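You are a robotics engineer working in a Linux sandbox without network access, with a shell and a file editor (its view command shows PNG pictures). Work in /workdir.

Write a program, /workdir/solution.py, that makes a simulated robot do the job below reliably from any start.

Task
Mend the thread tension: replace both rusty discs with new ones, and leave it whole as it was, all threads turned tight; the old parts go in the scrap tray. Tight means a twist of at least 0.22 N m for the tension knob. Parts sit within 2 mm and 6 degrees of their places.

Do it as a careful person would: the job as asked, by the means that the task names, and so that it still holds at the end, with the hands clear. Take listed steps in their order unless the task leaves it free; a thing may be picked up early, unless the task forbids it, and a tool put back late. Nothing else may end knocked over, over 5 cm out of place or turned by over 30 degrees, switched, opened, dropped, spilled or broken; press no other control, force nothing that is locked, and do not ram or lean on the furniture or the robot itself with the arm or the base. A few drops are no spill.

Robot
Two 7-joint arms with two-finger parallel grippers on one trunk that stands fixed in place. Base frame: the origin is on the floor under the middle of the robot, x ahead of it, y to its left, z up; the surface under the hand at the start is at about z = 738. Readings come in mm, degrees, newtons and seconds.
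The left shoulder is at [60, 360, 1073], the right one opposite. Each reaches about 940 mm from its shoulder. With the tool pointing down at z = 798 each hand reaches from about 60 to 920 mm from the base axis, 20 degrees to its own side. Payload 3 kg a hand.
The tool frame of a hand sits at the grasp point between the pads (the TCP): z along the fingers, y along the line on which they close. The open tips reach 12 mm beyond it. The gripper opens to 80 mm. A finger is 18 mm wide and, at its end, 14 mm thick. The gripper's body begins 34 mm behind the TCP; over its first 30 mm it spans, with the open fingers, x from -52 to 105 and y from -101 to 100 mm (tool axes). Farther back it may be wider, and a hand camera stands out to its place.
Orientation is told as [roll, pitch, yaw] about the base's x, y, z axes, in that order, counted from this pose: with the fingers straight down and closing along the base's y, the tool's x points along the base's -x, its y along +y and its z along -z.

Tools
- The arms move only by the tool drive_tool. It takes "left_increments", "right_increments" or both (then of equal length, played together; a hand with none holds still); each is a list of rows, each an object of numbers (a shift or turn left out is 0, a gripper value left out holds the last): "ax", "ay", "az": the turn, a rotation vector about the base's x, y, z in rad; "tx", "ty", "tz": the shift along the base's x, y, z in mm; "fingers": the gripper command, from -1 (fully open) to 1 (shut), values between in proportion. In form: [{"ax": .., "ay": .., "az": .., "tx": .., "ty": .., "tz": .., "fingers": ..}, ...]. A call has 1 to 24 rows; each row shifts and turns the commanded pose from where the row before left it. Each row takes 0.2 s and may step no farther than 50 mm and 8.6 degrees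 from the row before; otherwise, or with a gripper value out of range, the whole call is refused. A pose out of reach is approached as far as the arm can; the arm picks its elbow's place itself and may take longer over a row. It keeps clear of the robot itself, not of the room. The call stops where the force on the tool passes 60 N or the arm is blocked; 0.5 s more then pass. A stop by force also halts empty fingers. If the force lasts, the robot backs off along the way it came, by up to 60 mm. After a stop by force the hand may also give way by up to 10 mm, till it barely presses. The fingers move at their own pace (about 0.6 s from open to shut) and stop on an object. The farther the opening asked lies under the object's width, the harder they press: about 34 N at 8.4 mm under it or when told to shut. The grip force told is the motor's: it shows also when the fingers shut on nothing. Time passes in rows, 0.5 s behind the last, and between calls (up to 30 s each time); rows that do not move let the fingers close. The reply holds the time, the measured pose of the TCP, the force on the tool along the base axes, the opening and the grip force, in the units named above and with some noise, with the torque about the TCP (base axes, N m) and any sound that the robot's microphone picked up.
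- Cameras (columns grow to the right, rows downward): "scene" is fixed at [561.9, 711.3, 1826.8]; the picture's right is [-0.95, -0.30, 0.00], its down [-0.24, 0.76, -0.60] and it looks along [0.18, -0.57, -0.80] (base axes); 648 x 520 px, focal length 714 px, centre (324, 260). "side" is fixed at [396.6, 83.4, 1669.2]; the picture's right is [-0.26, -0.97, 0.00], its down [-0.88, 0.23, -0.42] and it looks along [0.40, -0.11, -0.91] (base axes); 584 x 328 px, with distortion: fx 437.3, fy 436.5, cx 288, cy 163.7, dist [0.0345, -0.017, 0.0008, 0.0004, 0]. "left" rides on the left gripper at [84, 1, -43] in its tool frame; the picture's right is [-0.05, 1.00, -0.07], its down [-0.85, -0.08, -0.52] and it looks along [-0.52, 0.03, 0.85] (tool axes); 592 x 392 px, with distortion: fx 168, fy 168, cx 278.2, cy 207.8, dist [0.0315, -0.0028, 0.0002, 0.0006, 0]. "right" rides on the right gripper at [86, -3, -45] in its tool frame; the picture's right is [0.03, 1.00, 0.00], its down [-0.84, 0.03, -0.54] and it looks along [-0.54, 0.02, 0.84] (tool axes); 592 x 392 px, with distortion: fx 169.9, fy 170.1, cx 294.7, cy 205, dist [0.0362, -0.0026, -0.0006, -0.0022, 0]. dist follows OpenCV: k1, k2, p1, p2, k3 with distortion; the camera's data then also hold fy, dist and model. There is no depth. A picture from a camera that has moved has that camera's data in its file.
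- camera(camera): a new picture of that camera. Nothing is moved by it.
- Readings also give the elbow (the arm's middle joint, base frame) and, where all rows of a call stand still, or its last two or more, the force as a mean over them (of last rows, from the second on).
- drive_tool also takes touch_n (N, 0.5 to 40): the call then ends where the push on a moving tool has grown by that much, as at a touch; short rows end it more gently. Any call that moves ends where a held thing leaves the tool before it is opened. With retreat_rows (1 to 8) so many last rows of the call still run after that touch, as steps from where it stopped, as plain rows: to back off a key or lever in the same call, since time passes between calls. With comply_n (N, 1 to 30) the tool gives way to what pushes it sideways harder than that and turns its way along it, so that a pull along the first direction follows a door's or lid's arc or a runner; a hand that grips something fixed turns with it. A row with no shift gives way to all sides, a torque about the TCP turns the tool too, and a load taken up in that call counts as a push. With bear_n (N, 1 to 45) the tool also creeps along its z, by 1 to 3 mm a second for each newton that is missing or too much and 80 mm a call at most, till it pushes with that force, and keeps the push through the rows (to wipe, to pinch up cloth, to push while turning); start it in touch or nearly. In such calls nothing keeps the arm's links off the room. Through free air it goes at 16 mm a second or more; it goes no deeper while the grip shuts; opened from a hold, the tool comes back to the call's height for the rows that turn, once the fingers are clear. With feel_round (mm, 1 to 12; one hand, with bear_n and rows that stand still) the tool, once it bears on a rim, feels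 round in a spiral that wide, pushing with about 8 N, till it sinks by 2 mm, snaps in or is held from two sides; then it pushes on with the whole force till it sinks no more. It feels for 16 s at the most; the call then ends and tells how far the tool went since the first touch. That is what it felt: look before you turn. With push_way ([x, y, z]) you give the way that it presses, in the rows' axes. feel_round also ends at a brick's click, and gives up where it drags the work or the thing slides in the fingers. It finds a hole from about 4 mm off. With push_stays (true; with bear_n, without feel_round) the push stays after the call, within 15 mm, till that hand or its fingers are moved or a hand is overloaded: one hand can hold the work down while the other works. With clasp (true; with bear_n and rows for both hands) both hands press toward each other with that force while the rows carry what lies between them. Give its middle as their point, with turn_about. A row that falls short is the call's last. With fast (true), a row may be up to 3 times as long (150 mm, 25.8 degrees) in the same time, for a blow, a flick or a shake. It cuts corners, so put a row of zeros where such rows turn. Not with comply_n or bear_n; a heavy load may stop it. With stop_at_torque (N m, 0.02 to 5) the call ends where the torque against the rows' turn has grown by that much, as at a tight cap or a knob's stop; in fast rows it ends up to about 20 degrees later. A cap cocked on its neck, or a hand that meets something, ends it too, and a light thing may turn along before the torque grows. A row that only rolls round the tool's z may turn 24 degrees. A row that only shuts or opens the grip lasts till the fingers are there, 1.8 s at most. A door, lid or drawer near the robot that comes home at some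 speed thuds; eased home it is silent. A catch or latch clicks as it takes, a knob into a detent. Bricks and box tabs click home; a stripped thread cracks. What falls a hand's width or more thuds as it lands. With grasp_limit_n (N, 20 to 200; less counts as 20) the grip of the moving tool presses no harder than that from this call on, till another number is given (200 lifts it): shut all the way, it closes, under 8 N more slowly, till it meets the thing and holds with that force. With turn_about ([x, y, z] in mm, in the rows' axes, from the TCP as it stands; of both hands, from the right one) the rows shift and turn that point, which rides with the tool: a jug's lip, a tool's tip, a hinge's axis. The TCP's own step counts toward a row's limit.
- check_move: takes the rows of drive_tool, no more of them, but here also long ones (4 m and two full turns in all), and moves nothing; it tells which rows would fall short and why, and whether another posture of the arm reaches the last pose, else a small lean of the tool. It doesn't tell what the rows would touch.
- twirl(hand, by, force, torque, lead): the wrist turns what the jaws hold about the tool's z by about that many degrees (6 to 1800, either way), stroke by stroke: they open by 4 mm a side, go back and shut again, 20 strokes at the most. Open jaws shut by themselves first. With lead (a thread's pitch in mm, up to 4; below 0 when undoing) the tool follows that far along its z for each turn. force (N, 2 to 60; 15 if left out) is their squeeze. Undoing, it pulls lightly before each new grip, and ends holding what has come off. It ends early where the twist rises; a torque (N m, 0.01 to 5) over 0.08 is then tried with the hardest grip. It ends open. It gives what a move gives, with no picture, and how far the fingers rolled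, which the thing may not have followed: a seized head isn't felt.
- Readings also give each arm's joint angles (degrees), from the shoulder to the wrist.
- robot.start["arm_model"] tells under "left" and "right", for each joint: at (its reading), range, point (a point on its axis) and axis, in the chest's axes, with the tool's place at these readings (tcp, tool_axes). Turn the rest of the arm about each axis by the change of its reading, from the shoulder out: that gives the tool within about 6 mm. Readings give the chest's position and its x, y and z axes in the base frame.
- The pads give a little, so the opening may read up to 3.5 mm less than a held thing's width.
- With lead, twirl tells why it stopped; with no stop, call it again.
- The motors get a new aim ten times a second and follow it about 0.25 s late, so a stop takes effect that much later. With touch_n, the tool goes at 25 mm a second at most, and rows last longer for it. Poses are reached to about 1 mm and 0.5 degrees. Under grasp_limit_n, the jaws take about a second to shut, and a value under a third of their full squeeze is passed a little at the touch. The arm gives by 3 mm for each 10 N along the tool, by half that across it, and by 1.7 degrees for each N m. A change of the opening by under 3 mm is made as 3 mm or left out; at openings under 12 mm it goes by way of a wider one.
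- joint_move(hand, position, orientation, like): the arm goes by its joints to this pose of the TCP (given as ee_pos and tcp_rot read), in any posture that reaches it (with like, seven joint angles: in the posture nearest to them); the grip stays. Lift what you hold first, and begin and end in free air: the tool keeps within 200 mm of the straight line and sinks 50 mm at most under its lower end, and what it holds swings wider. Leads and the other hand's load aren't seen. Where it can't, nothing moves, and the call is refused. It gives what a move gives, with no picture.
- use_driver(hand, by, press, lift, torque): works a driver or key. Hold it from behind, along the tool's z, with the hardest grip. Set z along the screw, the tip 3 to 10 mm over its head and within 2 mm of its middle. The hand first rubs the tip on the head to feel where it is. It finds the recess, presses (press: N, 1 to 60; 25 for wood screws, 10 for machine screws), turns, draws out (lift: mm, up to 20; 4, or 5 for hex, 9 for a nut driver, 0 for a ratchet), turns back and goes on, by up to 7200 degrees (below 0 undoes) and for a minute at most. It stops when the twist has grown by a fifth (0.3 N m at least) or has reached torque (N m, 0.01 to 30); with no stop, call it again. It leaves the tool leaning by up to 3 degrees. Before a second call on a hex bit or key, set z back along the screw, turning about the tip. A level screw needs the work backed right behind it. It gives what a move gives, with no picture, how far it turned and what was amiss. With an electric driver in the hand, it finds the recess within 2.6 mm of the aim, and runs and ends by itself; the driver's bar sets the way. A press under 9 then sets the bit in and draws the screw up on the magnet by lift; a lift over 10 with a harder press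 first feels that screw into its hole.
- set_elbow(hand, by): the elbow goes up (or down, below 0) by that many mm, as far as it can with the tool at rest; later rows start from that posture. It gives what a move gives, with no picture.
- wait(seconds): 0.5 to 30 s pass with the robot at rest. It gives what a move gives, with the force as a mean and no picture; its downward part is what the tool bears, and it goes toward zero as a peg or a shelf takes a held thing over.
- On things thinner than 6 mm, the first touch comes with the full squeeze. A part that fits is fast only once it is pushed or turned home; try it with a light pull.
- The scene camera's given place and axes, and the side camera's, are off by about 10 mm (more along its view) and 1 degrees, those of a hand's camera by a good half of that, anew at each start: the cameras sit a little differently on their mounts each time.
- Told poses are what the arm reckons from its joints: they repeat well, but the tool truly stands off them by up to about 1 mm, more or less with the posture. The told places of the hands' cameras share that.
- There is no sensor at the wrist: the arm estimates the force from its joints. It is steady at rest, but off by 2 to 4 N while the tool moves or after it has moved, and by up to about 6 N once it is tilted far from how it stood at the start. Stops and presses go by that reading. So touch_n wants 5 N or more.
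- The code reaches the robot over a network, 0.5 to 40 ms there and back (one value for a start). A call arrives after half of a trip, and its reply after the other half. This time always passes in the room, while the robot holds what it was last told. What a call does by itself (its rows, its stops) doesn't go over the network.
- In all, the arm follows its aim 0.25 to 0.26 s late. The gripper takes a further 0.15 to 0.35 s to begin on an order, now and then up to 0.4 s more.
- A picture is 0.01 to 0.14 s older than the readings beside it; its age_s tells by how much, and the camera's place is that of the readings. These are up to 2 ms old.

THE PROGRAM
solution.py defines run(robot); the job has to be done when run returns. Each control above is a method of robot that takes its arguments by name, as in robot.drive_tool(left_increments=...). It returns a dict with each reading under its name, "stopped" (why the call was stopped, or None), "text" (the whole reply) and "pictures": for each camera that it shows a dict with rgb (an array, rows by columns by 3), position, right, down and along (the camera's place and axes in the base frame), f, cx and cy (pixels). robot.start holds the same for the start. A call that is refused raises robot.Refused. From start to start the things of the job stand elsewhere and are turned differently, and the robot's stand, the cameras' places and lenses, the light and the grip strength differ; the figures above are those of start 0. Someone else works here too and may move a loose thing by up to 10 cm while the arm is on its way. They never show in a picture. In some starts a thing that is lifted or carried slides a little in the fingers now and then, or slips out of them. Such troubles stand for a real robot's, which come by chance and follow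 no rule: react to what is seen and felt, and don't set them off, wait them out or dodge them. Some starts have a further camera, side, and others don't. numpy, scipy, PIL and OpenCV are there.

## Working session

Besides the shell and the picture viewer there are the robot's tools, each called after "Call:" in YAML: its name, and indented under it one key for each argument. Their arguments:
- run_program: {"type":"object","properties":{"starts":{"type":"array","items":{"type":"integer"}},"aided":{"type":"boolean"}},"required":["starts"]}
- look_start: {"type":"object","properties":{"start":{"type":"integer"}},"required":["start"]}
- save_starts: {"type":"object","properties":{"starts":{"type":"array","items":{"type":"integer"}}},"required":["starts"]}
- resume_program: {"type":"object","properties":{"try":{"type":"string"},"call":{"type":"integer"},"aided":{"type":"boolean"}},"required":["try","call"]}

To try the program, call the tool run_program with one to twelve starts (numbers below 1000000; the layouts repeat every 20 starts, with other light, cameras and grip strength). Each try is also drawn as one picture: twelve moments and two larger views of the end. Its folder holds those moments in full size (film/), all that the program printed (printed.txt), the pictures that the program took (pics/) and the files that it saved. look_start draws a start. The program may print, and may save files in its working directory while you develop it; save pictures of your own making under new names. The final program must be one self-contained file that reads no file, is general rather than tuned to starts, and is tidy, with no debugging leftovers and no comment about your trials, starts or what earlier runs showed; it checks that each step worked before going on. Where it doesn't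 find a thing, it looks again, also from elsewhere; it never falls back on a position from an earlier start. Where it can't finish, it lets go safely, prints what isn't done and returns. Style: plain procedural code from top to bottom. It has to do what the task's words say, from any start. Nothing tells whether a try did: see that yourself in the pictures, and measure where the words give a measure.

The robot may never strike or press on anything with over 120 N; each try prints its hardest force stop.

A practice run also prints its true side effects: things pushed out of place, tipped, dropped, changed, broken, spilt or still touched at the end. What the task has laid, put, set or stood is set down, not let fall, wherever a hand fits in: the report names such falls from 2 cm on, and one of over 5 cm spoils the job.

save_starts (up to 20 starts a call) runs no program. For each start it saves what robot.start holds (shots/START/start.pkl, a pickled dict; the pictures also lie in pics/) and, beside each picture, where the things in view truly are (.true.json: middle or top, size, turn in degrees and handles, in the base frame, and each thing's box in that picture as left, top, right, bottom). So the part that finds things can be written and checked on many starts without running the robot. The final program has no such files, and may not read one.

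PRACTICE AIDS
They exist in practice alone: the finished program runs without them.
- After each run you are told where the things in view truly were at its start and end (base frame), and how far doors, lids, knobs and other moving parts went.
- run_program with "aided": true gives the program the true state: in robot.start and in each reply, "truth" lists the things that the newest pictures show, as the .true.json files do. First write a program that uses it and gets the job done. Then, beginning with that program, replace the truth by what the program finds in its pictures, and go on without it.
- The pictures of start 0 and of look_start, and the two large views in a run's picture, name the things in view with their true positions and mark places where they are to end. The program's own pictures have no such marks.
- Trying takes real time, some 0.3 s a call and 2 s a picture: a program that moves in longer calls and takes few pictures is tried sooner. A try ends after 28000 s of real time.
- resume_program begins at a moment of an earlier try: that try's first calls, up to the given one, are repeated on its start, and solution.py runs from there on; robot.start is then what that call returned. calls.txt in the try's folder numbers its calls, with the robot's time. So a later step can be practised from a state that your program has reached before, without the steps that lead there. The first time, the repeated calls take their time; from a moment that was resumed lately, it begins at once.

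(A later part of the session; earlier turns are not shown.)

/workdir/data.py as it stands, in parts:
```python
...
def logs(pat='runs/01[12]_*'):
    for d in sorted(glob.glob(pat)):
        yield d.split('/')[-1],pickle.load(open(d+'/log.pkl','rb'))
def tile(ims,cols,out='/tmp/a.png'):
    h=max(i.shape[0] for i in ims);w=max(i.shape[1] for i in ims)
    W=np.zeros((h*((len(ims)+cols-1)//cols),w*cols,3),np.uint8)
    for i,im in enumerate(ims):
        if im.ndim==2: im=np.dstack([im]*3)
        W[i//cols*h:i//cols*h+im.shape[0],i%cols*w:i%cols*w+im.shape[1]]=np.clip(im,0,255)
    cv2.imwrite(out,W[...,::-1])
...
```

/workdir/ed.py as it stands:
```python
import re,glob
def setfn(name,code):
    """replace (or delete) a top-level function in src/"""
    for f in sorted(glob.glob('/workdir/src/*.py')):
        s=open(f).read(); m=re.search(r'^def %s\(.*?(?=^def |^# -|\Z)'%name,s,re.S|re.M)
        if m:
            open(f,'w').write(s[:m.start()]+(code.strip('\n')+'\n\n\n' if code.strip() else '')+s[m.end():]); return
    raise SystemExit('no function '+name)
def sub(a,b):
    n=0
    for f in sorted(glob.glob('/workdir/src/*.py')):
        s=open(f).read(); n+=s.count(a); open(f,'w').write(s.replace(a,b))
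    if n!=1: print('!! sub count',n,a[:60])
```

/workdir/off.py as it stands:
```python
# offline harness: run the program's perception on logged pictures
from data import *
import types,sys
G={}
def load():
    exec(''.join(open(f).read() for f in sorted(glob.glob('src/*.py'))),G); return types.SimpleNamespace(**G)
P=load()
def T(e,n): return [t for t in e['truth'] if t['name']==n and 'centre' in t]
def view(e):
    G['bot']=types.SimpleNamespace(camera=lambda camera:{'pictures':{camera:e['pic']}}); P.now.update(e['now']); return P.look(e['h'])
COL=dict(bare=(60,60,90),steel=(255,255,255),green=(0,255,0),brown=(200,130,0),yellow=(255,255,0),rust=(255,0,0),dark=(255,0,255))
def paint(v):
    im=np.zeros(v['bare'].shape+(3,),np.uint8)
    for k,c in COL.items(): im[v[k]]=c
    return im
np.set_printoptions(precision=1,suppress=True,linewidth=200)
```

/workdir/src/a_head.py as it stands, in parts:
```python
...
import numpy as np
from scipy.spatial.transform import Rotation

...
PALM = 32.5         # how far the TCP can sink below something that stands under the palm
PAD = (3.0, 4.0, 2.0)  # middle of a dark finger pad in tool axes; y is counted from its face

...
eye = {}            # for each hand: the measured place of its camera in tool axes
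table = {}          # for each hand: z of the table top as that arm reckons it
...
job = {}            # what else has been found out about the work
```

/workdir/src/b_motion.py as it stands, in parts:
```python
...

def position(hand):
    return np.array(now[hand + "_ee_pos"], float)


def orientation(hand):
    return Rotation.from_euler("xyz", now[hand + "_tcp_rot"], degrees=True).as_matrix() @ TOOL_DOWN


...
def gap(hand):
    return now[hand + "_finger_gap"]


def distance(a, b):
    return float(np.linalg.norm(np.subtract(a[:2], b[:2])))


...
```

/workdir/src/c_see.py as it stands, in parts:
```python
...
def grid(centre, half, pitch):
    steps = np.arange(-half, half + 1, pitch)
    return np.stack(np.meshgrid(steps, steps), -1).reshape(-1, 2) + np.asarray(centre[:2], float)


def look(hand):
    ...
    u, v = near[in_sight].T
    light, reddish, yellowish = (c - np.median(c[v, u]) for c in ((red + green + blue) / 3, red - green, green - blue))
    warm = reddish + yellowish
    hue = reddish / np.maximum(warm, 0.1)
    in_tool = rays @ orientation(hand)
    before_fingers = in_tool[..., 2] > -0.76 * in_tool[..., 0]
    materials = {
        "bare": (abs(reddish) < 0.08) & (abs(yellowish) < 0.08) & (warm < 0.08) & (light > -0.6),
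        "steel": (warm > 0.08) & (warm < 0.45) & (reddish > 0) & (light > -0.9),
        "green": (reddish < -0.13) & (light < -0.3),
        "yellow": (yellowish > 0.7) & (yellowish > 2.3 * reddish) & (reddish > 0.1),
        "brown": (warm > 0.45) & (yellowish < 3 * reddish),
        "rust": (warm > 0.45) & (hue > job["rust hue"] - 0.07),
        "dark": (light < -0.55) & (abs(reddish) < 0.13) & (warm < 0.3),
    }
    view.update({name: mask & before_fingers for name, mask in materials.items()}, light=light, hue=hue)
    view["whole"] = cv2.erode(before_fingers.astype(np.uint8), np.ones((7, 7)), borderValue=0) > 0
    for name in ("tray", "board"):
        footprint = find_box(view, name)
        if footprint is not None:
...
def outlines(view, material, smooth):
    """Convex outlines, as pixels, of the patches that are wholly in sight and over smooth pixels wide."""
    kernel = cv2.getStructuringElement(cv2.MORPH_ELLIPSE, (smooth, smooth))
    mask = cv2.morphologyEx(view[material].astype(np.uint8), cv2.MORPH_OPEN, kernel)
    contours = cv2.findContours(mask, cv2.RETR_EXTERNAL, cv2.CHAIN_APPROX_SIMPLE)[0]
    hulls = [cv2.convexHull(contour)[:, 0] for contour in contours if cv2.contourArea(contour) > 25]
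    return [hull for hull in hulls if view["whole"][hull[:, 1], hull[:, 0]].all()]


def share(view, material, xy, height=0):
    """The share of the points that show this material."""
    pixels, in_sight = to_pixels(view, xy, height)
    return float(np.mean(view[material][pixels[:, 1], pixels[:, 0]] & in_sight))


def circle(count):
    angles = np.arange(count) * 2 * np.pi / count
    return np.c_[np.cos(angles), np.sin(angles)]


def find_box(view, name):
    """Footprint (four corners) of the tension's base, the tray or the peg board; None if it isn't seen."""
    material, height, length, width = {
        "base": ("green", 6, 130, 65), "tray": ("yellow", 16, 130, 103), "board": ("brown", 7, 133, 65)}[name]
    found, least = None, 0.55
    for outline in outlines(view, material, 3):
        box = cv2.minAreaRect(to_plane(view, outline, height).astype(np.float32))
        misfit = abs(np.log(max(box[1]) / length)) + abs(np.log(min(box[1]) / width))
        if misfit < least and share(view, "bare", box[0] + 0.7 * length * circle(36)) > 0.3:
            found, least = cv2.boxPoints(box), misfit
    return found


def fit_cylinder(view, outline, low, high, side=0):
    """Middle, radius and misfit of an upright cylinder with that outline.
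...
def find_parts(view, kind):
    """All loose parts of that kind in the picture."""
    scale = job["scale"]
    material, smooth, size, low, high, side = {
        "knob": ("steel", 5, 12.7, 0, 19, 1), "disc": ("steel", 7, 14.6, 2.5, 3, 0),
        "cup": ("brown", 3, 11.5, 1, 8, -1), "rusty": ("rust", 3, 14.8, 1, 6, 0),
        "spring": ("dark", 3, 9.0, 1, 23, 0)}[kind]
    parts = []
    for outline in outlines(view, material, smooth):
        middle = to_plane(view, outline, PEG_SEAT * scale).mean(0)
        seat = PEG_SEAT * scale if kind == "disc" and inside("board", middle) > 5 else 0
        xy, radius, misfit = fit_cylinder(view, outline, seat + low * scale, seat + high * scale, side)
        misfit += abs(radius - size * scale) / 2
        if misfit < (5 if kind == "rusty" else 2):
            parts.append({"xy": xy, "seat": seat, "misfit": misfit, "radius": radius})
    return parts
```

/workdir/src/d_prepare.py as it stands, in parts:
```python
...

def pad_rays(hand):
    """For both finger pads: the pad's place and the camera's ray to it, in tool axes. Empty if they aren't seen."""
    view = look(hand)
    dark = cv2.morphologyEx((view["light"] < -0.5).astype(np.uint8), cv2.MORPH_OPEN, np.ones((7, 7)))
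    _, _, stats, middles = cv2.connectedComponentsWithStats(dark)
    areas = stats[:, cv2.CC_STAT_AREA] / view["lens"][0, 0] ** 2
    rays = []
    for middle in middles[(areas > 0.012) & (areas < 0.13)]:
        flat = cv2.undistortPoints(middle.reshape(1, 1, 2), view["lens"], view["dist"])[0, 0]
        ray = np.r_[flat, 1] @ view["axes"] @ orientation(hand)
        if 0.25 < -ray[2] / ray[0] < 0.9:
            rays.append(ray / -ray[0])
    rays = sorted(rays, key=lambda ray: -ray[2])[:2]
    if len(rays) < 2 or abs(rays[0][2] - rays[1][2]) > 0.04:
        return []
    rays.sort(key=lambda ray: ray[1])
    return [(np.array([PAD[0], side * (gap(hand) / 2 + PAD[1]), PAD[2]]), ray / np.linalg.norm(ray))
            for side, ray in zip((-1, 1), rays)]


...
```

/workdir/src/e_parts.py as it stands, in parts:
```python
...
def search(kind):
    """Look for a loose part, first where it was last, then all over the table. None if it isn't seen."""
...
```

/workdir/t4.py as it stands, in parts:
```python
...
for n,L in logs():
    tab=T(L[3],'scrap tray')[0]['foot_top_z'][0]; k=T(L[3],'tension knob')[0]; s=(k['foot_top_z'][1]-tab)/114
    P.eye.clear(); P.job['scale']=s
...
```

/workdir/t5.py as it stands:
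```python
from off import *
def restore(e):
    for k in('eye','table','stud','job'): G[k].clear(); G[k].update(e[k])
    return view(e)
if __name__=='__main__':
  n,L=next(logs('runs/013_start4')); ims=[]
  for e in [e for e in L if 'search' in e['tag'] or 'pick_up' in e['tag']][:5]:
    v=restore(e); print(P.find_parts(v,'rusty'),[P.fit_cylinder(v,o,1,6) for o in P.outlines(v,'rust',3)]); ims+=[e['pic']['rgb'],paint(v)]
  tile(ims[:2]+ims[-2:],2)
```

Call:
run_program:
  starts: [20,24,26,28,31,33,35,37,39,21,9,30]
  aided: true

```text
start 20: the program ran to its end; ended at 778 s after 534 calls; force stops 0; side effects: none; picture: runs/015_start20/film.png
truly, at the start (base frame, mm): tension disc middle [782.0, -177.0, 759.0], turned -93.0 degrees; tension disc middle [790.0, -243.0, 759.0], turned 113.0 degrees; spring cup middle [770.0, 15.0, 806.0], turned -103.0 degrees; tension spring middle [770.0, 15.0, 818.0], turned -103.0 degrees; tension knob middle [770.0, 15.0, 841.0], turned 68.0 degrees; rusty disc middle [770.0, 15.0, 800.0], turned -103.0 degrees; scrap tray top [761.0, 198.0, 742.0], turned -133.0 degrees; scrap tray middle [761.0, 198.0, 750.0], turned -133.0 degrees; peg board middle [786.0, -210.0, 751.0], turned -83.0 degrees
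truly, at the end (base frame, mm): tension disc middle [770.0, 14.0, 800.0], turned -92.0 degrees; tension disc middle [770.0, 14.0, 796.0], turned 115.0 degrees; spring cup middle [770.0, 14.0, 806.0], turned -104.0 degrees; tension spring middle [770.0, 14.0, 818.0], turned -104.0 degrees; tension knob middle [770.0, 15.0, 841.0], turned -107.0 degrees; rusty disc middle [759.0, 198.0, 744.0], turned -102.0 degrees; rusty disc middle [761.0, 198.0, 747.0], turned -102.0 degrees; scrap tray top [761.0, 198.0, 742.0], turned -133.0 degrees; ratchet strap middle [389.0, -793.0, 753.0], turned -103.0 degrees
Not done: the knob is not tight

start 24: the program ran to its end; ended at 709 s after 500 calls; force stops 0; side effects: none; picture: runs/015_start24/film.png
truly, at the start (base frame, mm): tension disc middle [784.0, -242.0, 768.0], turned 109.0 degrees; tension disc middle [786.0, -309.0, 768.0], turned -69.0 degrees; spring cup middle [786.0, -96.0, 816.0], turned -89.0 degrees; tension spring middle [786.0, -96.0, 828.0], turned -89.0 degrees; tension knob middle [786.0, -96.0, 853.0], turned 141.0 degrees; rusty disc middle [786.0, -96.0, 806.0], turned -89.0 degrees; rusty disc middle [786.0, -96.0, 810.0], turned -89.0 degrees; scrap tray top [765.0, 106.0, 750.0], turned -87.0 degrees; scrap tray middle [765.0, 106.0, 758.0], turned -87.0 degrees; peg board middle [785.0, -275.0, 760.0], turned -88.0 degrees
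truly, at the end (base frame, mm): tension disc middle [786.0, -96.0, 806.0], turned 111.0 degrees; tension disc middle [786.0, -97.0, 810.0], turned -67.0 degrees; spring cup middle [786.0, -97.0, 816.0], turned -88.0 degrees; tension spring middle [786.0, -97.0, 828.0], turned -87.0 degrees; tension knob middle [786.0, -96.0, 851.0], turned -167.0 degrees; rusty disc middle [761.0, 102.0, 752.0], turned -63.0 degrees; rusty disc middle [761.0, 102.0, 756.0], turned -64.0 degrees; scrap tray top [765.0, 107.0, 750.0], turned -87.0 degrees
Not done: the knob is not tight

start 26: the program ran to its end; ended at 472 s after 274 calls; force stops 0; side effects: none; picture: runs/015_start26/film.png
truly, at the start (base frame, mm): tension disc middle [555.0, -174.0, 751.0], turned 129.0 degrees; tension disc middle [591.0, -229.0, 751.0], turned -61.0 degrees; spring cup middle [724.0, 13.0, 799.0], turned -101.0 degrees; tension spring middle [724.0, 13.0, 811.0], turned -101.0 degrees; tension knob middle [724.0, 13.0, 834.0], turned 4.0 degrees; rusty disc middle [724.0, 13.0, 789.0], turned -101.0 degrees; rusty disc middle [724.0, 13.0, 793.0], turned -101.0 degrees; scrap tray top [763.0, 265.0, 734.0], turned -115.0 degrees; peg board middle [573.0, -201.0, 744.0], turned -56.0 degrees; scrap tray middle [763.0, 265.0, 743.0], turned -115.0 degrees; leaflet middle [918.0, -133.0, 873.0], turned -90.0 degrees
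truly, at the end (base frame, mm): tension disc middle [725.0, 12.0, 789.0], turned 128.0 degrees; tension disc middle [591.0, -229.0, 751.0], turned -61.0 degrees; spring cup middle [534.0, 13.0, 735.0], turned -102.0 degrees; tension spring middle [534.0, 13.0, 747.0], turned -102.0 degrees; tension knob middle [534.0, 92.0, 741.0], turned -76.0 degrees; rusty disc middle [756.0, 263.0, 740.0], turned -103.0 degrees; scrap tray top [763.0, 265.0, 734.0], turned -115.0 degrees; peg board middle [573.0, -201.0, 744.0], turned -56.0 degrees
Not done: the disc could not be picked up

start 28: the program ran to its end; ended at 777 s after 516 calls; force stops 0; side effects: none; picture: runs/015_start28/film.png
truly, at the start (base frame, mm): tension disc middle [803.0, -117.0, 770.0], turned -132.0 degrees; tension disc middle [781.0, -186.0, 770.0], turned 68.0 degrees; spring cup middle [721.0, 28.0, 822.0], turned -79.0 degrees; tension spring middle [721.0, 28.0, 835.0], turned -79.0 degrees; tension knob middle [721.0, 28.0, 860.0], turned -79.0 degrees; rusty disc middle [721.0, 28.0, 811.0], turned -79.0 degrees; rusty disc middle [721.0, 28.0, 815.0], turned -79.0 degrees; scrap tray top [739.0, 283.0, 751.0], turned -56.0 degrees; scrap tray middle [739.0, 283.0, 759.0], turned -56.0 degrees; peg board middle [792.0, -152.0, 762.0], turned -107.0 degrees
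truly, at the end (base frame, mm): tension disc middle [722.0, 27.0, 811.0], turned -132.0 degrees; tension disc middle [721.0, 28.0, 815.0], turned 67.0 degrees; spring cup middle [722.0, 28.0, 822.0], turned -77.0 degrees; tension spring middle [722.0, 28.0, 835.0], turned -76.0 degrees; tension knob middle [721.0, 28.0, 860.0], turned -51.0 degrees; rusty disc middle [735.0, 278.0, 753.0], turned -78.0 degrees; rusty disc middle [737.0, 278.0, 757.0], turned -77.0 degrees; scrap tray top [740.0, 283.0, 751.0], turned -56.0 degrees
Not done: the knob is not tight

start 31: the program ran to its end; ended at 825 s after 537 calls; force stops 0; side effects: none; picture: runs/015_start31/film.png
truly, at the start (base frame, mm): tension disc middle [792.0, -107.0, 761.0], turned 67.0 degrees; tension disc middle [773.0, -179.0, 761.0], turned 73.0 degrees; spring cup middle [783.0, 101.0, 814.0], turned -86.0 degrees; tension spring middle [783.0, 101.0, 828.0], turned -86.0 degrees; tension knob middle [783.0, 101.0, 854.0], turned -86.0 degrees; rusty disc middle [783.0, 101.0, 803.0], turned -86.0 degrees; rusty disc middle [783.0, 101.0, 807.0], turned -86.0 degrees; scrap tray top [652.0, 355.0, 741.0], turned -81.0 degrees; scrap tray middle [652.0, 355.0, 749.0], turned -81.0 degrees; peg board middle [783.0, -143.0, 752.0], turned -105.0 degrees
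truly, at the end (base frame, mm): tension disc middle [783.0, 101.0, 803.0], turned 70.0 degrees; tension disc middle [783.0, 101.0, 807.0], turned 74.0 degrees; spring cup middle [783.0, 100.0, 814.0], turned -84.0 degrees; tension spring middle [783.0, 100.0, 828.0], turned -85.0 degrees; tension knob middle [783.0, 101.0, 854.0], turned -138.0 degrees; rusty disc middle [651.0, 352.0, 743.0], turned -85.0 degrees; rusty disc middle [651.0, 352.0, 747.0], turned -85.0 degrees; scrap tray top [652.0, 356.0, 741.0], turned -81.0 degrees; scrap tray middle [652.0, 356.0, 749.0], turned -81.0 degrees
Not done: the knob is not tight

start 33: the program ran to its end; ended at 734 s after 516 calls; force stops 0; side effects: none; picture: runs/015_start33/film.png
truly, at the start (base frame, mm): tension disc middle [770.0, -170.0, 759.0], turned -79.0 degrees; tension disc middle [762.0, -237.0, 759.0], turned -99.0 degrees; spring cup middle [767.0, -58.0, 808.0], turned -92.0 degrees; tension spring middle [767.0, -58.0, 821.0], turned -92.0 degrees; tension knob middle [767.0, -58.0, 844.0], turned -92.0 degrees; rusty disc middle [767.0, -58.0, 798.0], turned -92.0 degrees; rusty disc middle [767.0, -58.0, 802.0], turned -92.0 degrees; scrap tray top [655.0, 173.0, 742.0], turned -65.0 degrees; scrap tray middle [655.0, 173.0, 750.0], turned -65.0 degrees; peg board middle [766.0, -204.0, 751.0], turned -97.0 degrees; leaflet middle [989.0, -30.0, 881.0], turned -94.0 degrees
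truly, at the end (base frame, mm): tension disc middle [768.0, -58.0, 802.0], turned -78.0 degrees; tension disc middle [768.0, -58.0, 798.0], turned -98.0 degrees; spring cup middle [767.0, -58.0, 808.0], turned -91.0 degrees; tension spring middle [768.0, -58.0, 821.0], turned -91.0 degrees; tension knob middle [767.0, -58.0, 844.0], turned -137.0 degrees; rusty disc middle [646.0, 173.0, 744.0], turned -91.0 degrees; rusty disc middle [646.0, 173.0, 747.0], turned -91.0 degrees; scrap tray top [655.0, 173.0, 742.0], turned -65.0 degrees
Not done: the knob is not tight

start 35: the program ran to its end; ended at 698 s after 490 calls; force stops 0; side effects: none; picture: runs/015_start35/film.png
truly, at the start (base frame, mm): tension disc middle [719.0, -237.0, 770.0], turned -79.0 degrees; tension disc middle [735.0, -299.0, 770.0], turned 94.0 degrees; spring cup middle [637.0, -71.0, 817.0], turned -87.0 degrees; tension spring middle [637.0, -71.0, 828.0], turned -87.0 degrees; tension knob middle [637.0, -71.0, 852.0], turned 59.0 degrees; rusty disc middle [637.0, -71.0, 807.0], turned -87.0 degrees; rusty disc middle [637.0, -71.0, 811.0], turned -87.0 degrees; scrap tray top [549.0, 189.0, 753.0], turned -122.0 degrees; scrap tray middle [549.0, 189.0, 762.0], turned -122.0 degrees; leaflet middle [895.0, 45.0, 872.0], turned -77.0 degrees; peg board middle [727.0, -268.0, 763.0], turned -76.0 degrees
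truly, at the end (base frame, mm): tension disc middle [638.0, -72.0, 811.0], turned -80.0 degrees; tension disc middle [638.0, -72.0, 807.0], turned 95.0 degrees; spring cup middle [638.0, -71.0, 817.0], turned -79.0 degrees; tension spring middle [638.0, -71.0, 828.0], turned -86.0 degrees; tension knob middle [637.0, -71.0, 851.0], turned -84.0 degrees; rusty disc middle [556.0, 185.0, 755.0], turned -86.0 degrees; rusty disc middle [558.0, 185.0, 759.0], turned -84.0 degrees; scrap tray top [550.0, 189.0, 753.0], turned -122.0 degrees; scrap tray middle [550.0, 189.0, 762.0], turned -122.0 degrees
Not done: the knob is not tight

start 37: the program ran to its end; ended at 649 s after 420 calls; force stops 0; side effects: none; picture: runs/015_start37/film.png
truly, at the start (base frame, mm): tension disc middle [674.0, -162.0, 761.0], turned 63.0 degrees; tension disc middle [633.0, -221.0, 761.0], turned 82.0 degrees; spring cup middle [672.0, -31.0, 814.0], turned -97.0 degrees; tension spring middle [672.0, -31.0, 827.0], turned -97.0 degrees; tension knob middle [672.0, -31.0, 853.0], turned -50.0 degrees; rusty disc middle [672.0, -31.0, 803.0], turned -97.0 degrees; rusty disc middle [672.0, -31.0, 807.0], turned -97.0 degrees; scrap tray top [753.0, 173.0, 742.0], turned -46.0 degrees; peg board middle [654.0, -192.0, 752.0], turned -124.0 degrees; scrap tray middle [753.0, 173.0, 750.0], turned -46.0 degrees; leaflet middle [897.0, -153.0, 869.0], turned -83.0 degrees
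truly, at the end (base frame, mm): tension disc middle [672.0, -30.0, 807.0], turned 63.0 degrees; tension disc middle [672.0, -30.0, 803.0], turned 81.0 degrees; spring cup middle [672.0, -30.0, 813.0], turned -103.0 degrees; tension spring middle [672.0, -30.0, 826.0], turned -101.0 degrees; tension knob middle [672.0, -31.0, 852.0], turned -107.0 degrees; rusty disc middle [480.0, -101.0, 740.0], turned -97.0 degrees; rusty disc middle [486.0, -101.0, 744.0], turned -96.0 degrees; scrap tray top [753.0, 173.0, 742.0], turned -46.0 degrees

start 39: the program ran to its end; ended at 720 s after 505 calls; force stops 2, the hardest at 60 N; side effects: none; picture: runs/015_start39/film.png
truly, at the start (base frame, mm): tension disc middle [667.0, -298.0, 762.0], turned -106.0 degrees; tension disc middle [651.0, -363.0, 762.0], turned 72.0 degrees; spring cup middle [775.0, -122.0, 810.0], turned -90.0 degrees; tension spring middle [775.0, -122.0, 822.0], turned -90.0 degrees; tension knob middle [775.0, -122.0, 847.0], turned -123.0 degrees; rusty disc middle [775.0, -122.0, 800.0], turned -90.0 degrees; rusty disc middle [775.0, -122.0, 804.0], turned -90.0 degrees; scrap tray top [742.0, 125.0, 745.0], turned -104.0 degrees; scrap tray middle [742.0, 125.0, 753.0], turned -104.0 degrees; peg board middle [659.0, -330.0, 754.0], turned -104.0 degrees; leaflet middle [1007.0, -11.0, 883.0], turned -86.0 degrees
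truly, at the end (base frame, mm): tension disc middle [775.0, -122.0, 800.0], turned -106.0 degrees; tension disc middle [775.0, -122.0, 804.0], turned 72.0 degrees; spring cup middle [775.0, -122.0, 810.0], turned -89.0 degrees; tension spring middle [775.0, -122.0, 822.0], turned -89.0 degrees; tension knob middle [775.0, -122.0, 846.0], turned -108.0 degrees; rusty disc middle [740.0, 124.0, 747.0], turned -90.0 degrees; rusty disc middle [740.0, 124.0, 751.0], turned -90.0 degrees; scrap tray top [742.0, 125.0, 745.0], turned -104.0 degrees; peg board middle [659.0, -333.0, 754.0], turned -104.0 degrees
Not done: the knob is not tight

start 21: the program ran to its end; ended at 760 s after 514 calls; force stops 1, the hardest at 67 N; side effects: none; picture: runs/015_start21/film.png
truly, at the start (base frame, mm): tension disc middle [834.0, -202.0, 756.0], turned -64.0 degrees; tension disc middle [846.0, -269.0, 756.0], turned -71.0 degrees; spring cup middle [782.0, 11.0, 805.0], turned -76.0 degrees; tension spring middle [782.0, 11.0, 818.0], turned -76.0 degrees; tension knob middle [782.0, 11.0, 843.0], turned 109.0 degrees; rusty disc middle [782.0, 11.0, 799.0], turned -76.0 degrees; scrap tray top [706.0, 194.0, 739.0], turned -43.0 degrees; scrap tray middle [706.0, 194.0, 747.0], turned -43.0 degrees; peg board middle [840.0, -236.0, 749.0], turned -80.0 degrees
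truly, at the end (base frame, mm): tension disc middle [783.0, 11.0, 799.0], turned -62.0 degrees; tension disc middle [782.0, 10.0, 795.0], turned -69.0 degrees; spring cup middle [783.0, 11.0, 805.0], turned -75.0 degrees; tension spring middle [783.0, 11.0, 817.0], turned -75.0 degrees; tension knob middle [782.0, 11.0, 841.0], turned -168.0 degrees; rusty disc middle [701.0, 188.0, 745.0], turned -75.0 degrees; scrap tray top [707.0, 194.0, 739.0], turned -43.0 degrees
Not done: the knob is not tight

start 9: the program ran to its end; ended at 739 s after 494 calls; force stops 0; side effects: none; picture: runs/015_start9/film.png
truly, at the start (base frame, mm): tension disc middle [654.0, 55.0, 761.0], turned 68.0 degrees; tension disc middle [629.0, -9.0, 761.0], turned 82.0 degrees; spring cup middle [714.0, 165.0, 810.0], turned -78.0 degrees; tension spring middle [714.0, 165.0, 823.0], turned -78.0 degrees; tension knob middle [714.0, 165.0, 847.0], turned -36.0 degrees; rusty disc middle [714.0, 165.0, 800.0], turned -78.0 degrees; rusty disc middle [714.0, 165.0, 804.0], turned -78.0 degrees; scrap tray top [600.0, 322.0, 743.0], turned -104.0 degrees; peg board middle [641.0, 23.0, 753.0], turned -111.0 degrees; scrap tray middle [600.0, 322.0, 751.0], turned -104.0 degrees
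truly, at the end (base frame, mm): tension disc middle [715.0, 165.0, 804.0], turned 69.0 degrees; tension disc middle [715.0, 165.0, 800.0], turned 82.0 degrees; spring cup middle [715.0, 166.0, 810.0], turned -76.0 degrees; tension spring middle [715.0, 166.0, 823.0], turned -76.0 degrees; tension knob middle [714.0, 165.0, 846.0], turned -124.0 degrees; rusty disc middle [603.0, 321.0, 745.0], turned -78.0 degrees; rusty disc middle [604.0, 321.0, 749.0], turned -79.0 degrees; scrap tray top [600.0, 322.0, 743.0], turned -104.0 degrees; scrap tray middle [600.0, 322.0, 751.0], turned -104.0 degrees
Not done: the knob is not tight

start 30: the program ran to its end; ended at 732 s after 491 calls; force stops 0; side effects: none; picture: runs/015_start30/film.png
truly, at the start (base frame, mm): tension disc middle [824.0, -113.0, 771.0], turned -81.0 degrees; tension disc middle [826.0, -181.0, 771.0], turned -97.0 degrees; spring cup middle [748.0, 55.0, 821.0], turned -79.0 degrees; tension spring middle [748.0, 55.0, 833.0], turned -79.0 degrees; tension knob middle [748.0, 55.0, 858.0], turned 55.0 degrees; rusty disc middle [748.0, 55.0, 810.0], turned -79.0 degrees; rusty disc middle [748.0, 55.0, 814.0], turned -79.0 degrees; scrap tray top [654.0, 241.0, 753.0], turned -65.0 degrees; scrap tray middle [654.0, 241.0, 762.0], turned -65.0 degrees
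truly, at the end (base frame, mm): tension disc middle [747.0, 56.0, 810.0], turned -82.0 degrees; tension disc middle [747.0, 56.0, 814.0], turned -97.0 degrees; spring cup middle [748.0, 56.0, 821.0], turned -77.0 degrees; tension spring middle [748.0, 56.0, 833.0], turned -73.0 degrees; tension knob middle [748.0, 55.0, 857.0], turned -79.0 degrees; rusty disc middle [652.0, 241.0, 755.0], turned -80.0 degrees; rusty disc middle [652.0, 241.0, 759.0], turned -80.0 degrees; scrap tray top [655.0, 241.0, 753.0], turned -65.0 degrees; scrap tray middle [655.0, 241.0, 762.0], turned -65.0 degrees
Not done: the knob is not tight
```

```bash
cd /workdir && cat > tq.py <<'E'
import sys,re,glob
for d in sorted(glob.glob(sys.argv[1])):
    L=[l for l in open(d+'/trace.txt') if 'screw_on' in l and ' Tz ' in l]; o=[]
    for a,b in zip(L,L[1:]):
        if re.search(r' screw_on\S* 2 ',a) and 'set_fingers' in b:
            g=lambda l:float(re.search(r'Tz (\S+)',l)[1]); yaw=re.search(r', (\S+)\] F',a)[1]
            o.append('%d:%d/%d'%(float(yaw),g(a)*100,g(b)*100))
    print(d[9:],' '.join(o[7:19]))
E
python3 tq.py 'runs/015*'; grep -H -E "passed its limit|thud|left the tool|crack|blocked" runs/015*/trace.txt | cut -c10-250; grep -E "\* (find_parts|pick_up)" runs/015_start26/trace.txt | sed -n 4,8p | cut -c1-260
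```

```text
start20 -90:1/2 -90:-4/-1 -90:6/8 -90:4/9 -90:0/-2 43:-17/7 76:4/14 85:-27/5 86:-11/0 76:-49/2 87:-30/4 87:-54/-1
start21 -90:1/1 -90:9/2 -90:-6/-6 -90:3/12 -52:2/18 71:-35/9 87:-20/3 84:-34/4 83:-13/0 85:-23/-4 86:-66/3 89:-18/0
start24 -90:-19/-5 -90:-10/-15 -90:-14/-14 -90:-15/-22 -90:-2/0 -90:-8/-21 65:-27/-19 71:5/-5 87:-73/-2 88:-75/1 87:-44/-7 79:-50/-13
start26 
start28 -90:-6/3 -90:0/-1 -90:1/1 -90:9/9 -90:-13/-11 46:-47/-5 69:-32/2 87:-53/-20 73:-27/-8 68:-35/-2 64:-45/-10 89:-5/2
start30 -90:12/11 -90:8/11 -90:20/12 53:22/12 57:20/12 90:5/-6 86:2/2 86:18/-7 85:28/6 86:17/-2 85:6/-15 82:-13/-22
start31 -90:5/10 -90:8/23 -90:9/10 -89:0/-1 -26:30/1 77:-25/-7 83:-42/-6 88:-33/-5 89:-22/6 88:-26/6 89:-36/4 88:-34/3
start33 -90:-11/-9 -90:5/11 -90:4/-3 -90:-5/-5 7:-46/-16 78:-1/2 88:1/-1 70:-70/-1 89:-41/-13 88:-76/-2 87:-48/8 86:-40/-8
start35 -89:3/5 -90:-2/1 -90:3/-2 -90:27/3 71:-28/3 67:-32/4 88:5/6 88:-5/-4 87:-5/4 85:-36/7 81:9/0 79:-19/7
start37 -90:-3/-6 -90:1/2 -90:-10/-5 -66:-9/-2 87:19/-4 88:1/-7 86:-4/-3 87:-39/-26 88:-22/6 -66:14/2 87:-22/-15 56:-27/-1
start39 -90:11/9 -90:-11/-1 -90:-1/7 -90:-3/5 -90:-6/-2 53:20/5 81:17/-18 85:-7/-3 52:-86/-11 88:-54/3 88:-10/3 88:-47/-2
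start9 -90:8/12 -90:5/8 -90:5/11 -90:-3/4 -90:2/-1 -64:-37/5 81:-20/4 76:-19/8 71:14/6 71:-9/-1 70:26/13 69:15/5
start21/trace.txt:74.0   l unscrew<take_apart 11 [782.2   9.9 110.7] e [ 2.6 -1.1  0.2] [0.0, -4.0, 89.1] F [48.0, -22.0, -4.0] Tz 0.18 g 28.8 STOP stopped in row 11 (left hand): the force on the tool passed its limit 
start39/trace.txt:688.7   r set_fingers<screw_on 3 [ 774.  -121.9  109.2] e [-0.8  0.7 -0.1] [0.2, -0.1, 89.0] F [-0.6, -0.4, -0.4] Tz 0.03 g 40.0 STOP stopped in row 1 (right hand): the force on the tool passed its limit 
start39/trace.txt:713.0   r set_fingers<screw_on 3 [ 774.2 -122.2  109.4] e [-0.7  0.  -0.1] [0.1, 0.1, 88.5] F [-1.2, -0.2, -0.6] Tz 0.0 g 40.0 STOP stopped in row 1 (right hand): the force on the tool passed its limit 
318.5 * find_parts ({view}, disc) -> ()
321.1 * find_parts ({view}, disc) -> ({xy:[536.   91.5] seat:0 misfit:0.69 radius:14.10})
330.4 * find_parts ({view}, disc) -> ()
330.4 * pick_up (left, disc, {xy:[536.   91.5] seat:0 misfit:0.69 radius:14.10}, 0) -> None
337.0 * find_parts ({view}, disc) -> ()
```

```bash
cd /workdir && awk '$1>60 && $1<95' runs/015_start21/trace.txt | grep -v '#' | cut -c1-150 | sed -E 's/<take_apart//; s/<unscrew//; s/   l//'; awk '$1>682 && $1<692' runs/015_start39/trace.txt | cut -c1-150; for d in runs/015*; do echo $d $(grep -E "\* (offset|on_stud)" $d/trace.txt | sed -E 's/.*offset \[ *(\S+) +(\S+) .*/| \1,\2/; s/.*-> (.).*/\1/'); done | cut -c10-
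```

```text
60.2 travel<probe<find_tension 7 [778.8  11.1 157. ] e [0.5 0.2 0.3] [0.1, -29.8, 0.0] F [1.1, -0.5, 1.6] Tz -0.05 g 13.3
62.9 probe<find_tension 24 [778.6  11.1 133.3] e [ 0.3  0.2 69.9] [0.1, -29.7, 0.0] F [-0.5, 0.1, 0.8] Tz 0.05 g 13.3 STOP stopped in row 11 (left
63.8 probe<find_tension 2 [778.6  11.1 156. ] e [ 0.   0.  -0.7] [0.2, -29.7, 0.0] F [0.2, 0.8, 1.4] Tz -0.19 g 13.3
63.8 * probe (left) -> 118.30
63.8 * find_stack ({view}, [772.1   6. ]) -> [779.6  11. ]
65.8 travel 7 [779.1  10.7 152.7] e [-0.5 -0.3 -0.6] [0.3, -4.1, -0.1] F [1.6, 0.0, 1.3] Tz 0.09 g 48.4
67.3 unscrew 5 [779.   10.9 152.6] e [-0.6 -0.1 -0.7] [0.2, -3.9, -90.2] F [0.9, -0.4, 0.3] Tz 0.12 g 48.4
69.6 unscrew 9 [779.5  11.3 110.3] e [-0.1  0.3  0.3] [0.2, -3.9, -89.9] F [-0.4, 0.6, 0.1] Tz 0.09 g 48.4
71.4 set_fingers 3 [782.3  12.1 110.4] e [2.7 1.1 0.4] [0.6, -3.9, -89.9] F [8.8, -1.7, -0.3] Tz 0.02 g 28.8
74.0 unscrew 11 [782.2   9.9 110.7] e [ 2.6 -1.1  0.2] [0.0, -4.0, 89.1] F [48.0, -22.0, -4.0] Tz 0.18 g 28.8 STOP stopped in row 11 (l
74.7 unscrew 1 [782.2   9.9 110.7] e [-0.  -1.1  0.2] [0.0, -3.9, 89.1] F [50.9, -24.1, -4.6] Tz 0.2 g 28.8
76.7 set_fingers 3 [780.8  10.1 111.6] e [-1.5 -0.9  1.1] [0.0, -3.8, 88.9] F [1.4, -0.4, 0.9] Tz 0.21 g 42.8
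79.0 unscrew 9 [780.8  12.  111.6] e [-1.5  1.   1.1] [0.1, -4.0, -90.2] F [0.4, -0.5, -0.4] Tz 0.02 g 42.8
79.8 settle 1 [781.4  10.7 110.7] e [-0.9 -0.3  0.2] [0.1, -4.0, -89.7] F [0.6, -1.4, 0.3] Tz 0.05 g 42.8
81.3 set_fingers 3 [782.2  10.7 110.7] e [-0.  -0.3  0.2] [0.2, -4.0, -89.7] F [5.6, -2.2, 0.7] Tz 0.04 g 28.8
84.0 unscrew 11 [782.1  11.1 111.2] e [-0.1  0.1  0.2] [0.0, -4.0, 90.7] F [46.6, -22.0, -4.1] Tz 0.05 g 28.8
84.8 unscrew 1 [782.1  11.1 111.2] e [-0.1  0.2  0.2] [0.0, -4.0, 90.6] F [43.5, -20.4, -3.1] Tz 0.05 g 28.8
86.7 set_fingers 3 [780.8  11.4 112.5] e [-1.4  0.5  1.5] [0.0, -3.9, 90.6] F [0.4, 0.4, 0.8] Tz -0.01 g 42.8
89.2 unscrew 9 [781.9  11.1 111.5] e [-0.3  0.2  0.5] [-0.1, -3.8, -89.9] F [0.2, -0.4, -1.1] Tz 0.09 g 42.8
90.7 set_fingers 3 [782.2  10.4 111.8] e [ 0.  -0.5  0.8] [0.0, -3.8, -89.7] F [2.7, -3.6, -0.5] Tz 0.09 g 29.1
93.4 unscrew 11 [782.1  11.4 112.3] e [-0.1  0.5  0.8] [-0.2, -3.9, 90.8] F [24.6, -6.5, 0.7] Tz -0.07 g 29.1
94.2 unscrew 1 [782.   11.4 112.3] e [-0.2  0.5  0.8] [-0.1, -3.9, 90.7] F [18.8, -5.0, 0.6] Tz -0.05 g 29.1
682.4   r settle<screw_on 1 [ 775.  -121.6  108.9] e [ 0.2  0.6 -0.6] [-0.1, 0.0, 90.5] F [-0.4, -0.5, 1.1] Tz -0.1 g 40.0
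683.1   r settle<screw_on 1 [ 775.2 -121.8  110.3] e [0.4 0.4 0.8] [-0.1, 0.0, 90.5] F [-0.3, -0.7, 1.2] Tz -0.07 g 40.0
683.8   r settle<screw_on 1 [ 775.1 -121.8  109.1] e [ 0.3  0.4 -0.4] [-0.1, 0.0, 90.0] F [-0.6, 0.0, 0.9] Tz -0.07 g 40.0
685.3   r set_fingers<screw_on 3 [ 775.  -122.3  109.5] e [ 0.2 -0.1 -0. ] [-0.1, 0.0, 89.9] F [-1.4, -0.7, 1.2] Tz -0.02 g 28.1
686.0   r screw_on 1 [ 775.  -122.3  109.4] e [ 0.2 -0.1  1.4] [-0.1, 0.0, 89.9] F [-0.4, -1.7, 4.5] Tz -0.04 g 28.1
686.8   r screw_on 15 [ 774.8 -122.6  109.3] e [ 0.  -0.4  1.8] [0.0, 0.0, 88.4] F [-3.8, -0.3, 1.4] Tz -0.55 g 28.1 STOP stopped in row 2 (right hand
687.7   r screw_on 2 [ 774.8 -122.6  109.3] e [0. 0. 0.] [-0.1, 0.0, 88.7] F [1.1, 1.4, 1.0] Tz -0.64 g 28.1
688.7   r set_fingers<screw_on 3 [ 774.  -121.9  109.2] e [-0.8  0.7 -0.1] [0.2, -0.1, 89.0] F [-0.6, -0.4, -0.4] Tz 0.03 g 40.0 STOP stopped in row 1
689.4   r screw_on 1 [ 774.  -121.9  109.3] e [-0.8  0.3 -0.2] [0.3, -0.1, 89.0] F [-0.6, -0.3, -0.4] Tz 0.0 g 34.2
690.1   r screw_on 1 [ 774.  -122.   109.3] e [-0.8  0.2 -0.2] [0.3, -0.1, 90.5] F [-0.9, -0.4, 0.2] Tz -0.01 g 34.2
690.9   r settle<screw_on 1 [ 774.9 -121.9  109.4] e [ 0.1  0.3 -0.1] [-0.2, 0.0, 90.5] F [-0.6, -0.9, -0.2] Tz 0.05 g 34.2
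691.6   r settle<screw_on 1 [ 774.9 -121.8  109.4] e [ 0.1  0.4 -0.1] [-0.2, 0.0, 90.0] F [-0.2, -1.1, -0.4] Tz 0.02 g 34.2
start20 | 2.3,0.4 T | -2.9,1.3 F T | -1.7,-1.6 F T | -1.2,1.5 F T
start21 | 1.5,-1.1 T | 2.8,0.2 T | 1.3,-3.1 F T | 1.5,1.9 F T
start24 | -2.4,0.2 F T | -1.9,-0.5 F T | -1.8,-2.3 F T | 2.,-0.5 T
start26 | -0.6,-3.3 F T
start28 | 0.7,2.3 F T | -1.,-3.1 F T | 1.3,-2.4 F T | -2.7,0.5 F T
start30 | -2.1,-1.8 F T | -1.8,-2. F T | -3.1,-0.7 F T | 1.6,1.7 T
start31 | -2.2,0.1 F T | -2.4,-1.2 F T | -1.3,1.1 F T | 1.2,2.5 F T
start33 | -0.6,-2.5 F T | -2.1,0.2 F T | -0.1,-2.5 F T | -1.2,-2. F T
start35 | 2.2,-1.4 F T | 0.7,-1.4 F T | -1.,-3.1 F T | 0.3,-3.1 F T
start37 | 1.9,2.1 F T | -1.4,1.1 F T | 2.4,2.1 F T | 1.6,-1.6 F T
start39 | 1.4,-2.4 F T | 1.6,-1.9 F T | 0.9,1.6 T | -0.2,2. F T
start9 | -0.7,2.1 F T | 0.2,2.8 F T | -1.6,-1.2 F T | -2.,0.5 F T
```

```bash
cd /workdir && cat > t6.py <<'E'
from t5 import *
n,L=next(logs('runs/015_start26')); ims=[]
for e in [e for e in L if 'search' in e['tag'] or 'pick_up' in e['tag']][:5]:
    v=restore(e); print(e['tag'],[(P.fit_cylinder(v,o,22,23)) for o in P.outlines(v,'steel',7)][:4],P.job['board'].mean(0)); ims+=[e['pic']['rgb'][50:330,100:500],paint(v)[50:330,100:500]]
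tile(ims[:6],4)
E
python3 t6.py | sed 's/np.float64//g;s/array//g' | sed -E 's/([0-9]\.[0-9])[0-9]+/\1/g'
```

```text
search<fetch<fit [(([ 591.3, -231.3]), (17.4), 0.7), (([ 553.5, -176.4]), (15.5), 0.9), (([526.8,  67.9]), (18.7), 3.3)] [ 571.3 -204. ]
pick_up<fetch<fit [(([ 553.9, -173.8]), (15.0), 0.4)] [ 571.3 -204. ]
search<fetch<fit [(([ 590.8, -230.9]), (16.9), 0.8), (([526.9,  65.6]), (18.4), 3.1)] [ 571.2 -204.3]
search<fetch<fit [(([ 591.3, -232.8]), (17.1), 0.9), (([532.3,  86.3]), (13.0), 0.3)] [ 572.6 -204.1]
pick_up<fetch<fit [(([524.6,  92.3]), (16.3), 1.7)] [ 572.6 -204.1]
```

View /tmp/a.png

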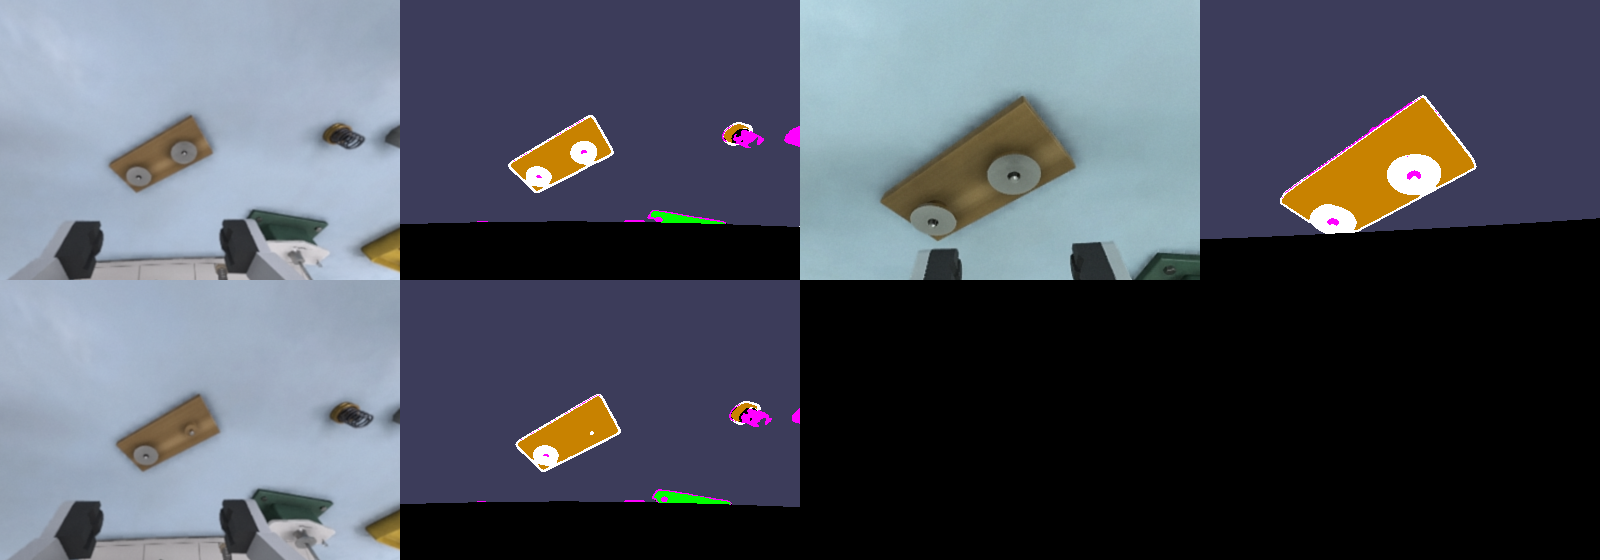

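```bash
cd /workdir && python3 - <<'E'
from ed import *
sub('''"steel": (warm > 0.08) & (warm < 0.45) & (reddish > 0) & (light > -0.9),''','''"steel": binary_fill_holes((warm > 0.08) & (reddish > 0)) & (warm < 0.45) & (reddish > -0.1),''')
sub('from scipy.spatial','from scipy.ndimage import binary_fill_holes\nfrom scipy.spatial')
sub('''over smooth pixels wide."""
    kernel = cv2.getStructuringElement(cv2.MORPH_ELLIPSE, (smooth, smooth))''','''over about smooth mm wide."""
    size = 1 + 2 * max(1, int(smooth / 2 * view["lens"][0, 0] / view["place"][2]))
    kernel = cv2.getStructuringElement(cv2.MORPH_ELLIPSE, (size, size))''')
sub('("steel", 5, 12.7','("steel", 13, 12.7'); sub('("steel", 7, 14.6','("steel", 15, 14.6')
E
cat > t7.py <<'E'
from t5 import *
from scipy.optimize import least_squares
import collections
np.set_printoptions(precision=2)
D=[]
SPEC={"knob": ("steel", 13, 0, 19, 1,'tension knob'), "disc": ("steel", 15, 2.5, 3, 0,'tension disc'),"cup": ("brown", 3, 1, 8, -1,'spring cup'),'stack':('brown',3,57,62.5,-1,'rusty disc')}
HUE=collections.defaultdict(dict)
for n,L in logs(sys.argv[1]):
    s=L[-1]['job']['scale']
    for h in P.HANDS:
        S=[];O=[]
        for e in L:
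            if e['h']!=h: continue
            if e['tag'].startswith('pad_rays'):
                restore(e); S+=[(sg,P.gap(h),r) for sg,(p,r) in zip((-1,1),P.pad_rays(h))]; told=(e['pic']['position']-P.position(h))@P.orientation(h)
            elif e['tag'].split('<')[0] in('pick_up','find_tension','take_apart','search'):
                v=restore(e); p=P.position(h)
                for k,(m,sm,lo,hi,side,tn) in SPEC.items():
                    for t in T(e,tn)[:1 if k=='stack' else 2]:
                        z=t['foot_top_z'][0]-P.table[h]
                        if P.distance(t['centre'],p)>(80 if 'search' in e['tag'] else 25) or (z>40)!=(k=='stack'): continue
                        seat=19*s if k=='disc' and z>10 else 0
                        for o in P.outlines(v,m,sm):
                            xy,r,mf=P.fit_cylinder(v,o,seat+lo*s,seat+hi*s,side)
                            if P.distance(xy,t['centre'])<8:
                                zz=seat+s*(hi if side>0 else lo); ray=(np.r_[xy,zz]-v['place'])
                                O.append((k+('_far' if 'search' in e['tag'] else ''),p-[0,0,P.table[h]],P.orientation(h),ray,zz,np.array(t['centre'][:2]),r/s,mf))
                                mk=cv2.fillConvexPoly(np.zeros(v['hue'].shape,np.uint8),o,1)>0
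                                if m=='brown' and e['tag'][:4] in('take','pick'): HUE[n[9:]+h][k]=round(float(np.median(v['hue'][mk&v['brown']])),2)
        if len(S)!=4: print(n,h,len(S))
        D.append((n[9:]+h,S[-4:],O,told))
def cam(S,m):
    Q=[np.eye(3)-np.outer(r,r) for _,_,r in S]
    return np.linalg.solve(sum(Q),sum(q@np.array([m[0],sg*(g/2+m[1]),m[2]]) for q,(sg,g,_) in zip(Q,S)))
def err(c,o):
    k,p,R,ray,zz,xy=o[:6]; C=p+R@c; return (C+ray*(zz-C[2])/ray[2])[:2]-xy
K=list(SPEC)
def res(m): return np.concatenate([err(cam(S,m),o)-[m[3+K.index(o[0].split('_')[0])],0] for n,S,O,told in D for o in O]+[(cam(S,m)-told)/6 for n,S,O,told in D]+[m[3:]])
m=least_squares(res,[3,4,2,0,0,0,0],loss='soft_l1').x; print(m)
E=collections.defaultdict(list)
for n,S,O,told in D:
    for o in O: E[o[0]].append(np.r_[err(cam(S,m),o),o[6:]])
for k,v in E.items(): v=np.array(v); print(k,len(v),'mean',v.mean(0),'sd',v.std(0),'min',v.min(0),'max',v.max(0))
e=np.array([cam(S,m) for n,S,O,told in D]); print(e.min(0),e.max(0)); print(dict(HUE))
E
python3 t7.py 'runs/015*'
```

```text
[ 3.47  3.03  0.57  1.    0.48 -0.33  0.14]
stack 23 mean [ 0.15 -0.27 14.19  0.19] sd [0.63 0.51 0.32 0.04] min [-1.16 -1.05 13.52  0.13] max [ 1.25  0.72 14.77  0.27]
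cup_far 11 mean [-0.5  -0.06 10.63  0.23] sd [0.88 0.73 0.69 0.07] min [-1.86 -1.48  9.24  0.16] max [ 0.68  0.87 11.4   0.41]
cup 11 mean [-0.42  0.63 10.88  0.2 ] sd [0.99 1.63 1.89 0.04] min [-3.12 -1.12  5.01  0.15] max [ 0.56  5.54 12.03  0.29]
knob_far 19 mean [ 0.62 -1.62 12.78  0.18] sd [0.98 1.99 0.35 0.04] min [-1.61 -4.48 11.92  0.1 ] max [ 2.65  0.97 13.4   0.25]
knob 19 mean [ 1.3   0.13 12.75  0.15] sd [0.72 0.41 0.27 0.04] min [-0.55 -0.78 11.9   0.05] max [ 2.26  0.9  13.16  0.2 ]
disc_far 43 mean [ 0.65 -0.73 15.18  0.5 ] sd [1.06 0.79 0.52 0.18] min [-1.78 -2.36 14.03  0.13] max [ 2.91  1.13 16.1   1.  ]
disc 23 mean [ 0.27 -0.19 14.52  0.4 ] sd [0.82 0.48 0.81 0.58] min [-1.77 -1.26 11.59  0.11] max [ 1.86  0.67 15.29  2.33]
[ 75.8   -6.8  -54.86] [ 99.05   7.3  -32.82]
{'20left': {'stack': 0.67, 'cup': 0.38}, '21left': {'stack': 0.66, 'cup': 0.36}, '24right': {'stack': 0.68, 'cup': 0.38}, '26left': {'stack': 0.56}, '28left': {'stack': 0.63, 'cup': 0.36}, '30left': {'stack': 0.62, 'cup': 0.33}, '31left': {'stack': 0.57, 'cup': 0.32}, '33right': {'stack': 0.59, 'cup': 0.38}, '35right': {'stack': 0.59, 'cup': 0.29}, '37right': {'stack': 0.64, 'cup': 0.36}, '39right': {'stack': 0.66, 'cup': 0.42}, '9left': {'stack': 0.74, 'cup': 0.37}}
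```

```bash
cd /workdir && python3 - <<'E'
from ed import *
sub('PAD = (3.0, 4.0, 2.0)','PAD = (3.8, 3.0, 0.6)')
sub('''"brown": (warm > 0.45) & (yellowish < 3 * reddish),''','''"brown": warm > 0.45,
        "wood": (warm > 0.45) & (hue > 0.28),''')
sub('"board": ("brown", 7','"board": ("wood", 7')
sub('''        if misfit < least and share(view, "bare", box[0] + 0.7 * length * circle(36)) > 0.3:
''','''        filled = share(view, material, grid(box[0], 25, 5), height) > 0.15
        if misfit < least and filled and share(view, "bare", box[0] + 0.7 * length * circle(36)) > 0.3:
''')
E
cat > t6.py <<'E'
from t5 import *
ims=[]
for n,L in logs('runs/015*'):
  for e in [e for e in L if 'pick_up' in e['tag']][:2]:
    v=restore(e); p=P.position(e['h']); s=P.job['scale']
    for o in P.outlines(v,'steel',15):
        xy,r,m=P.fit_cylinder(v,o,21.5*s,22*s)
        if P.distance(xy,p)<15 and m>.3:
            u,w=o.mean(0).astype(int); c=lambda a:cv2.resize(a[w-50:w+50,u-60:u+60],None,fx=3,fy=3); ims+=[lab(c(e['pic']['rgb']),n+' %.1f'%m),c(paint(v))]
tile(ims[:8],4)
E
python3 t6.py
```

```text
(no output)
```

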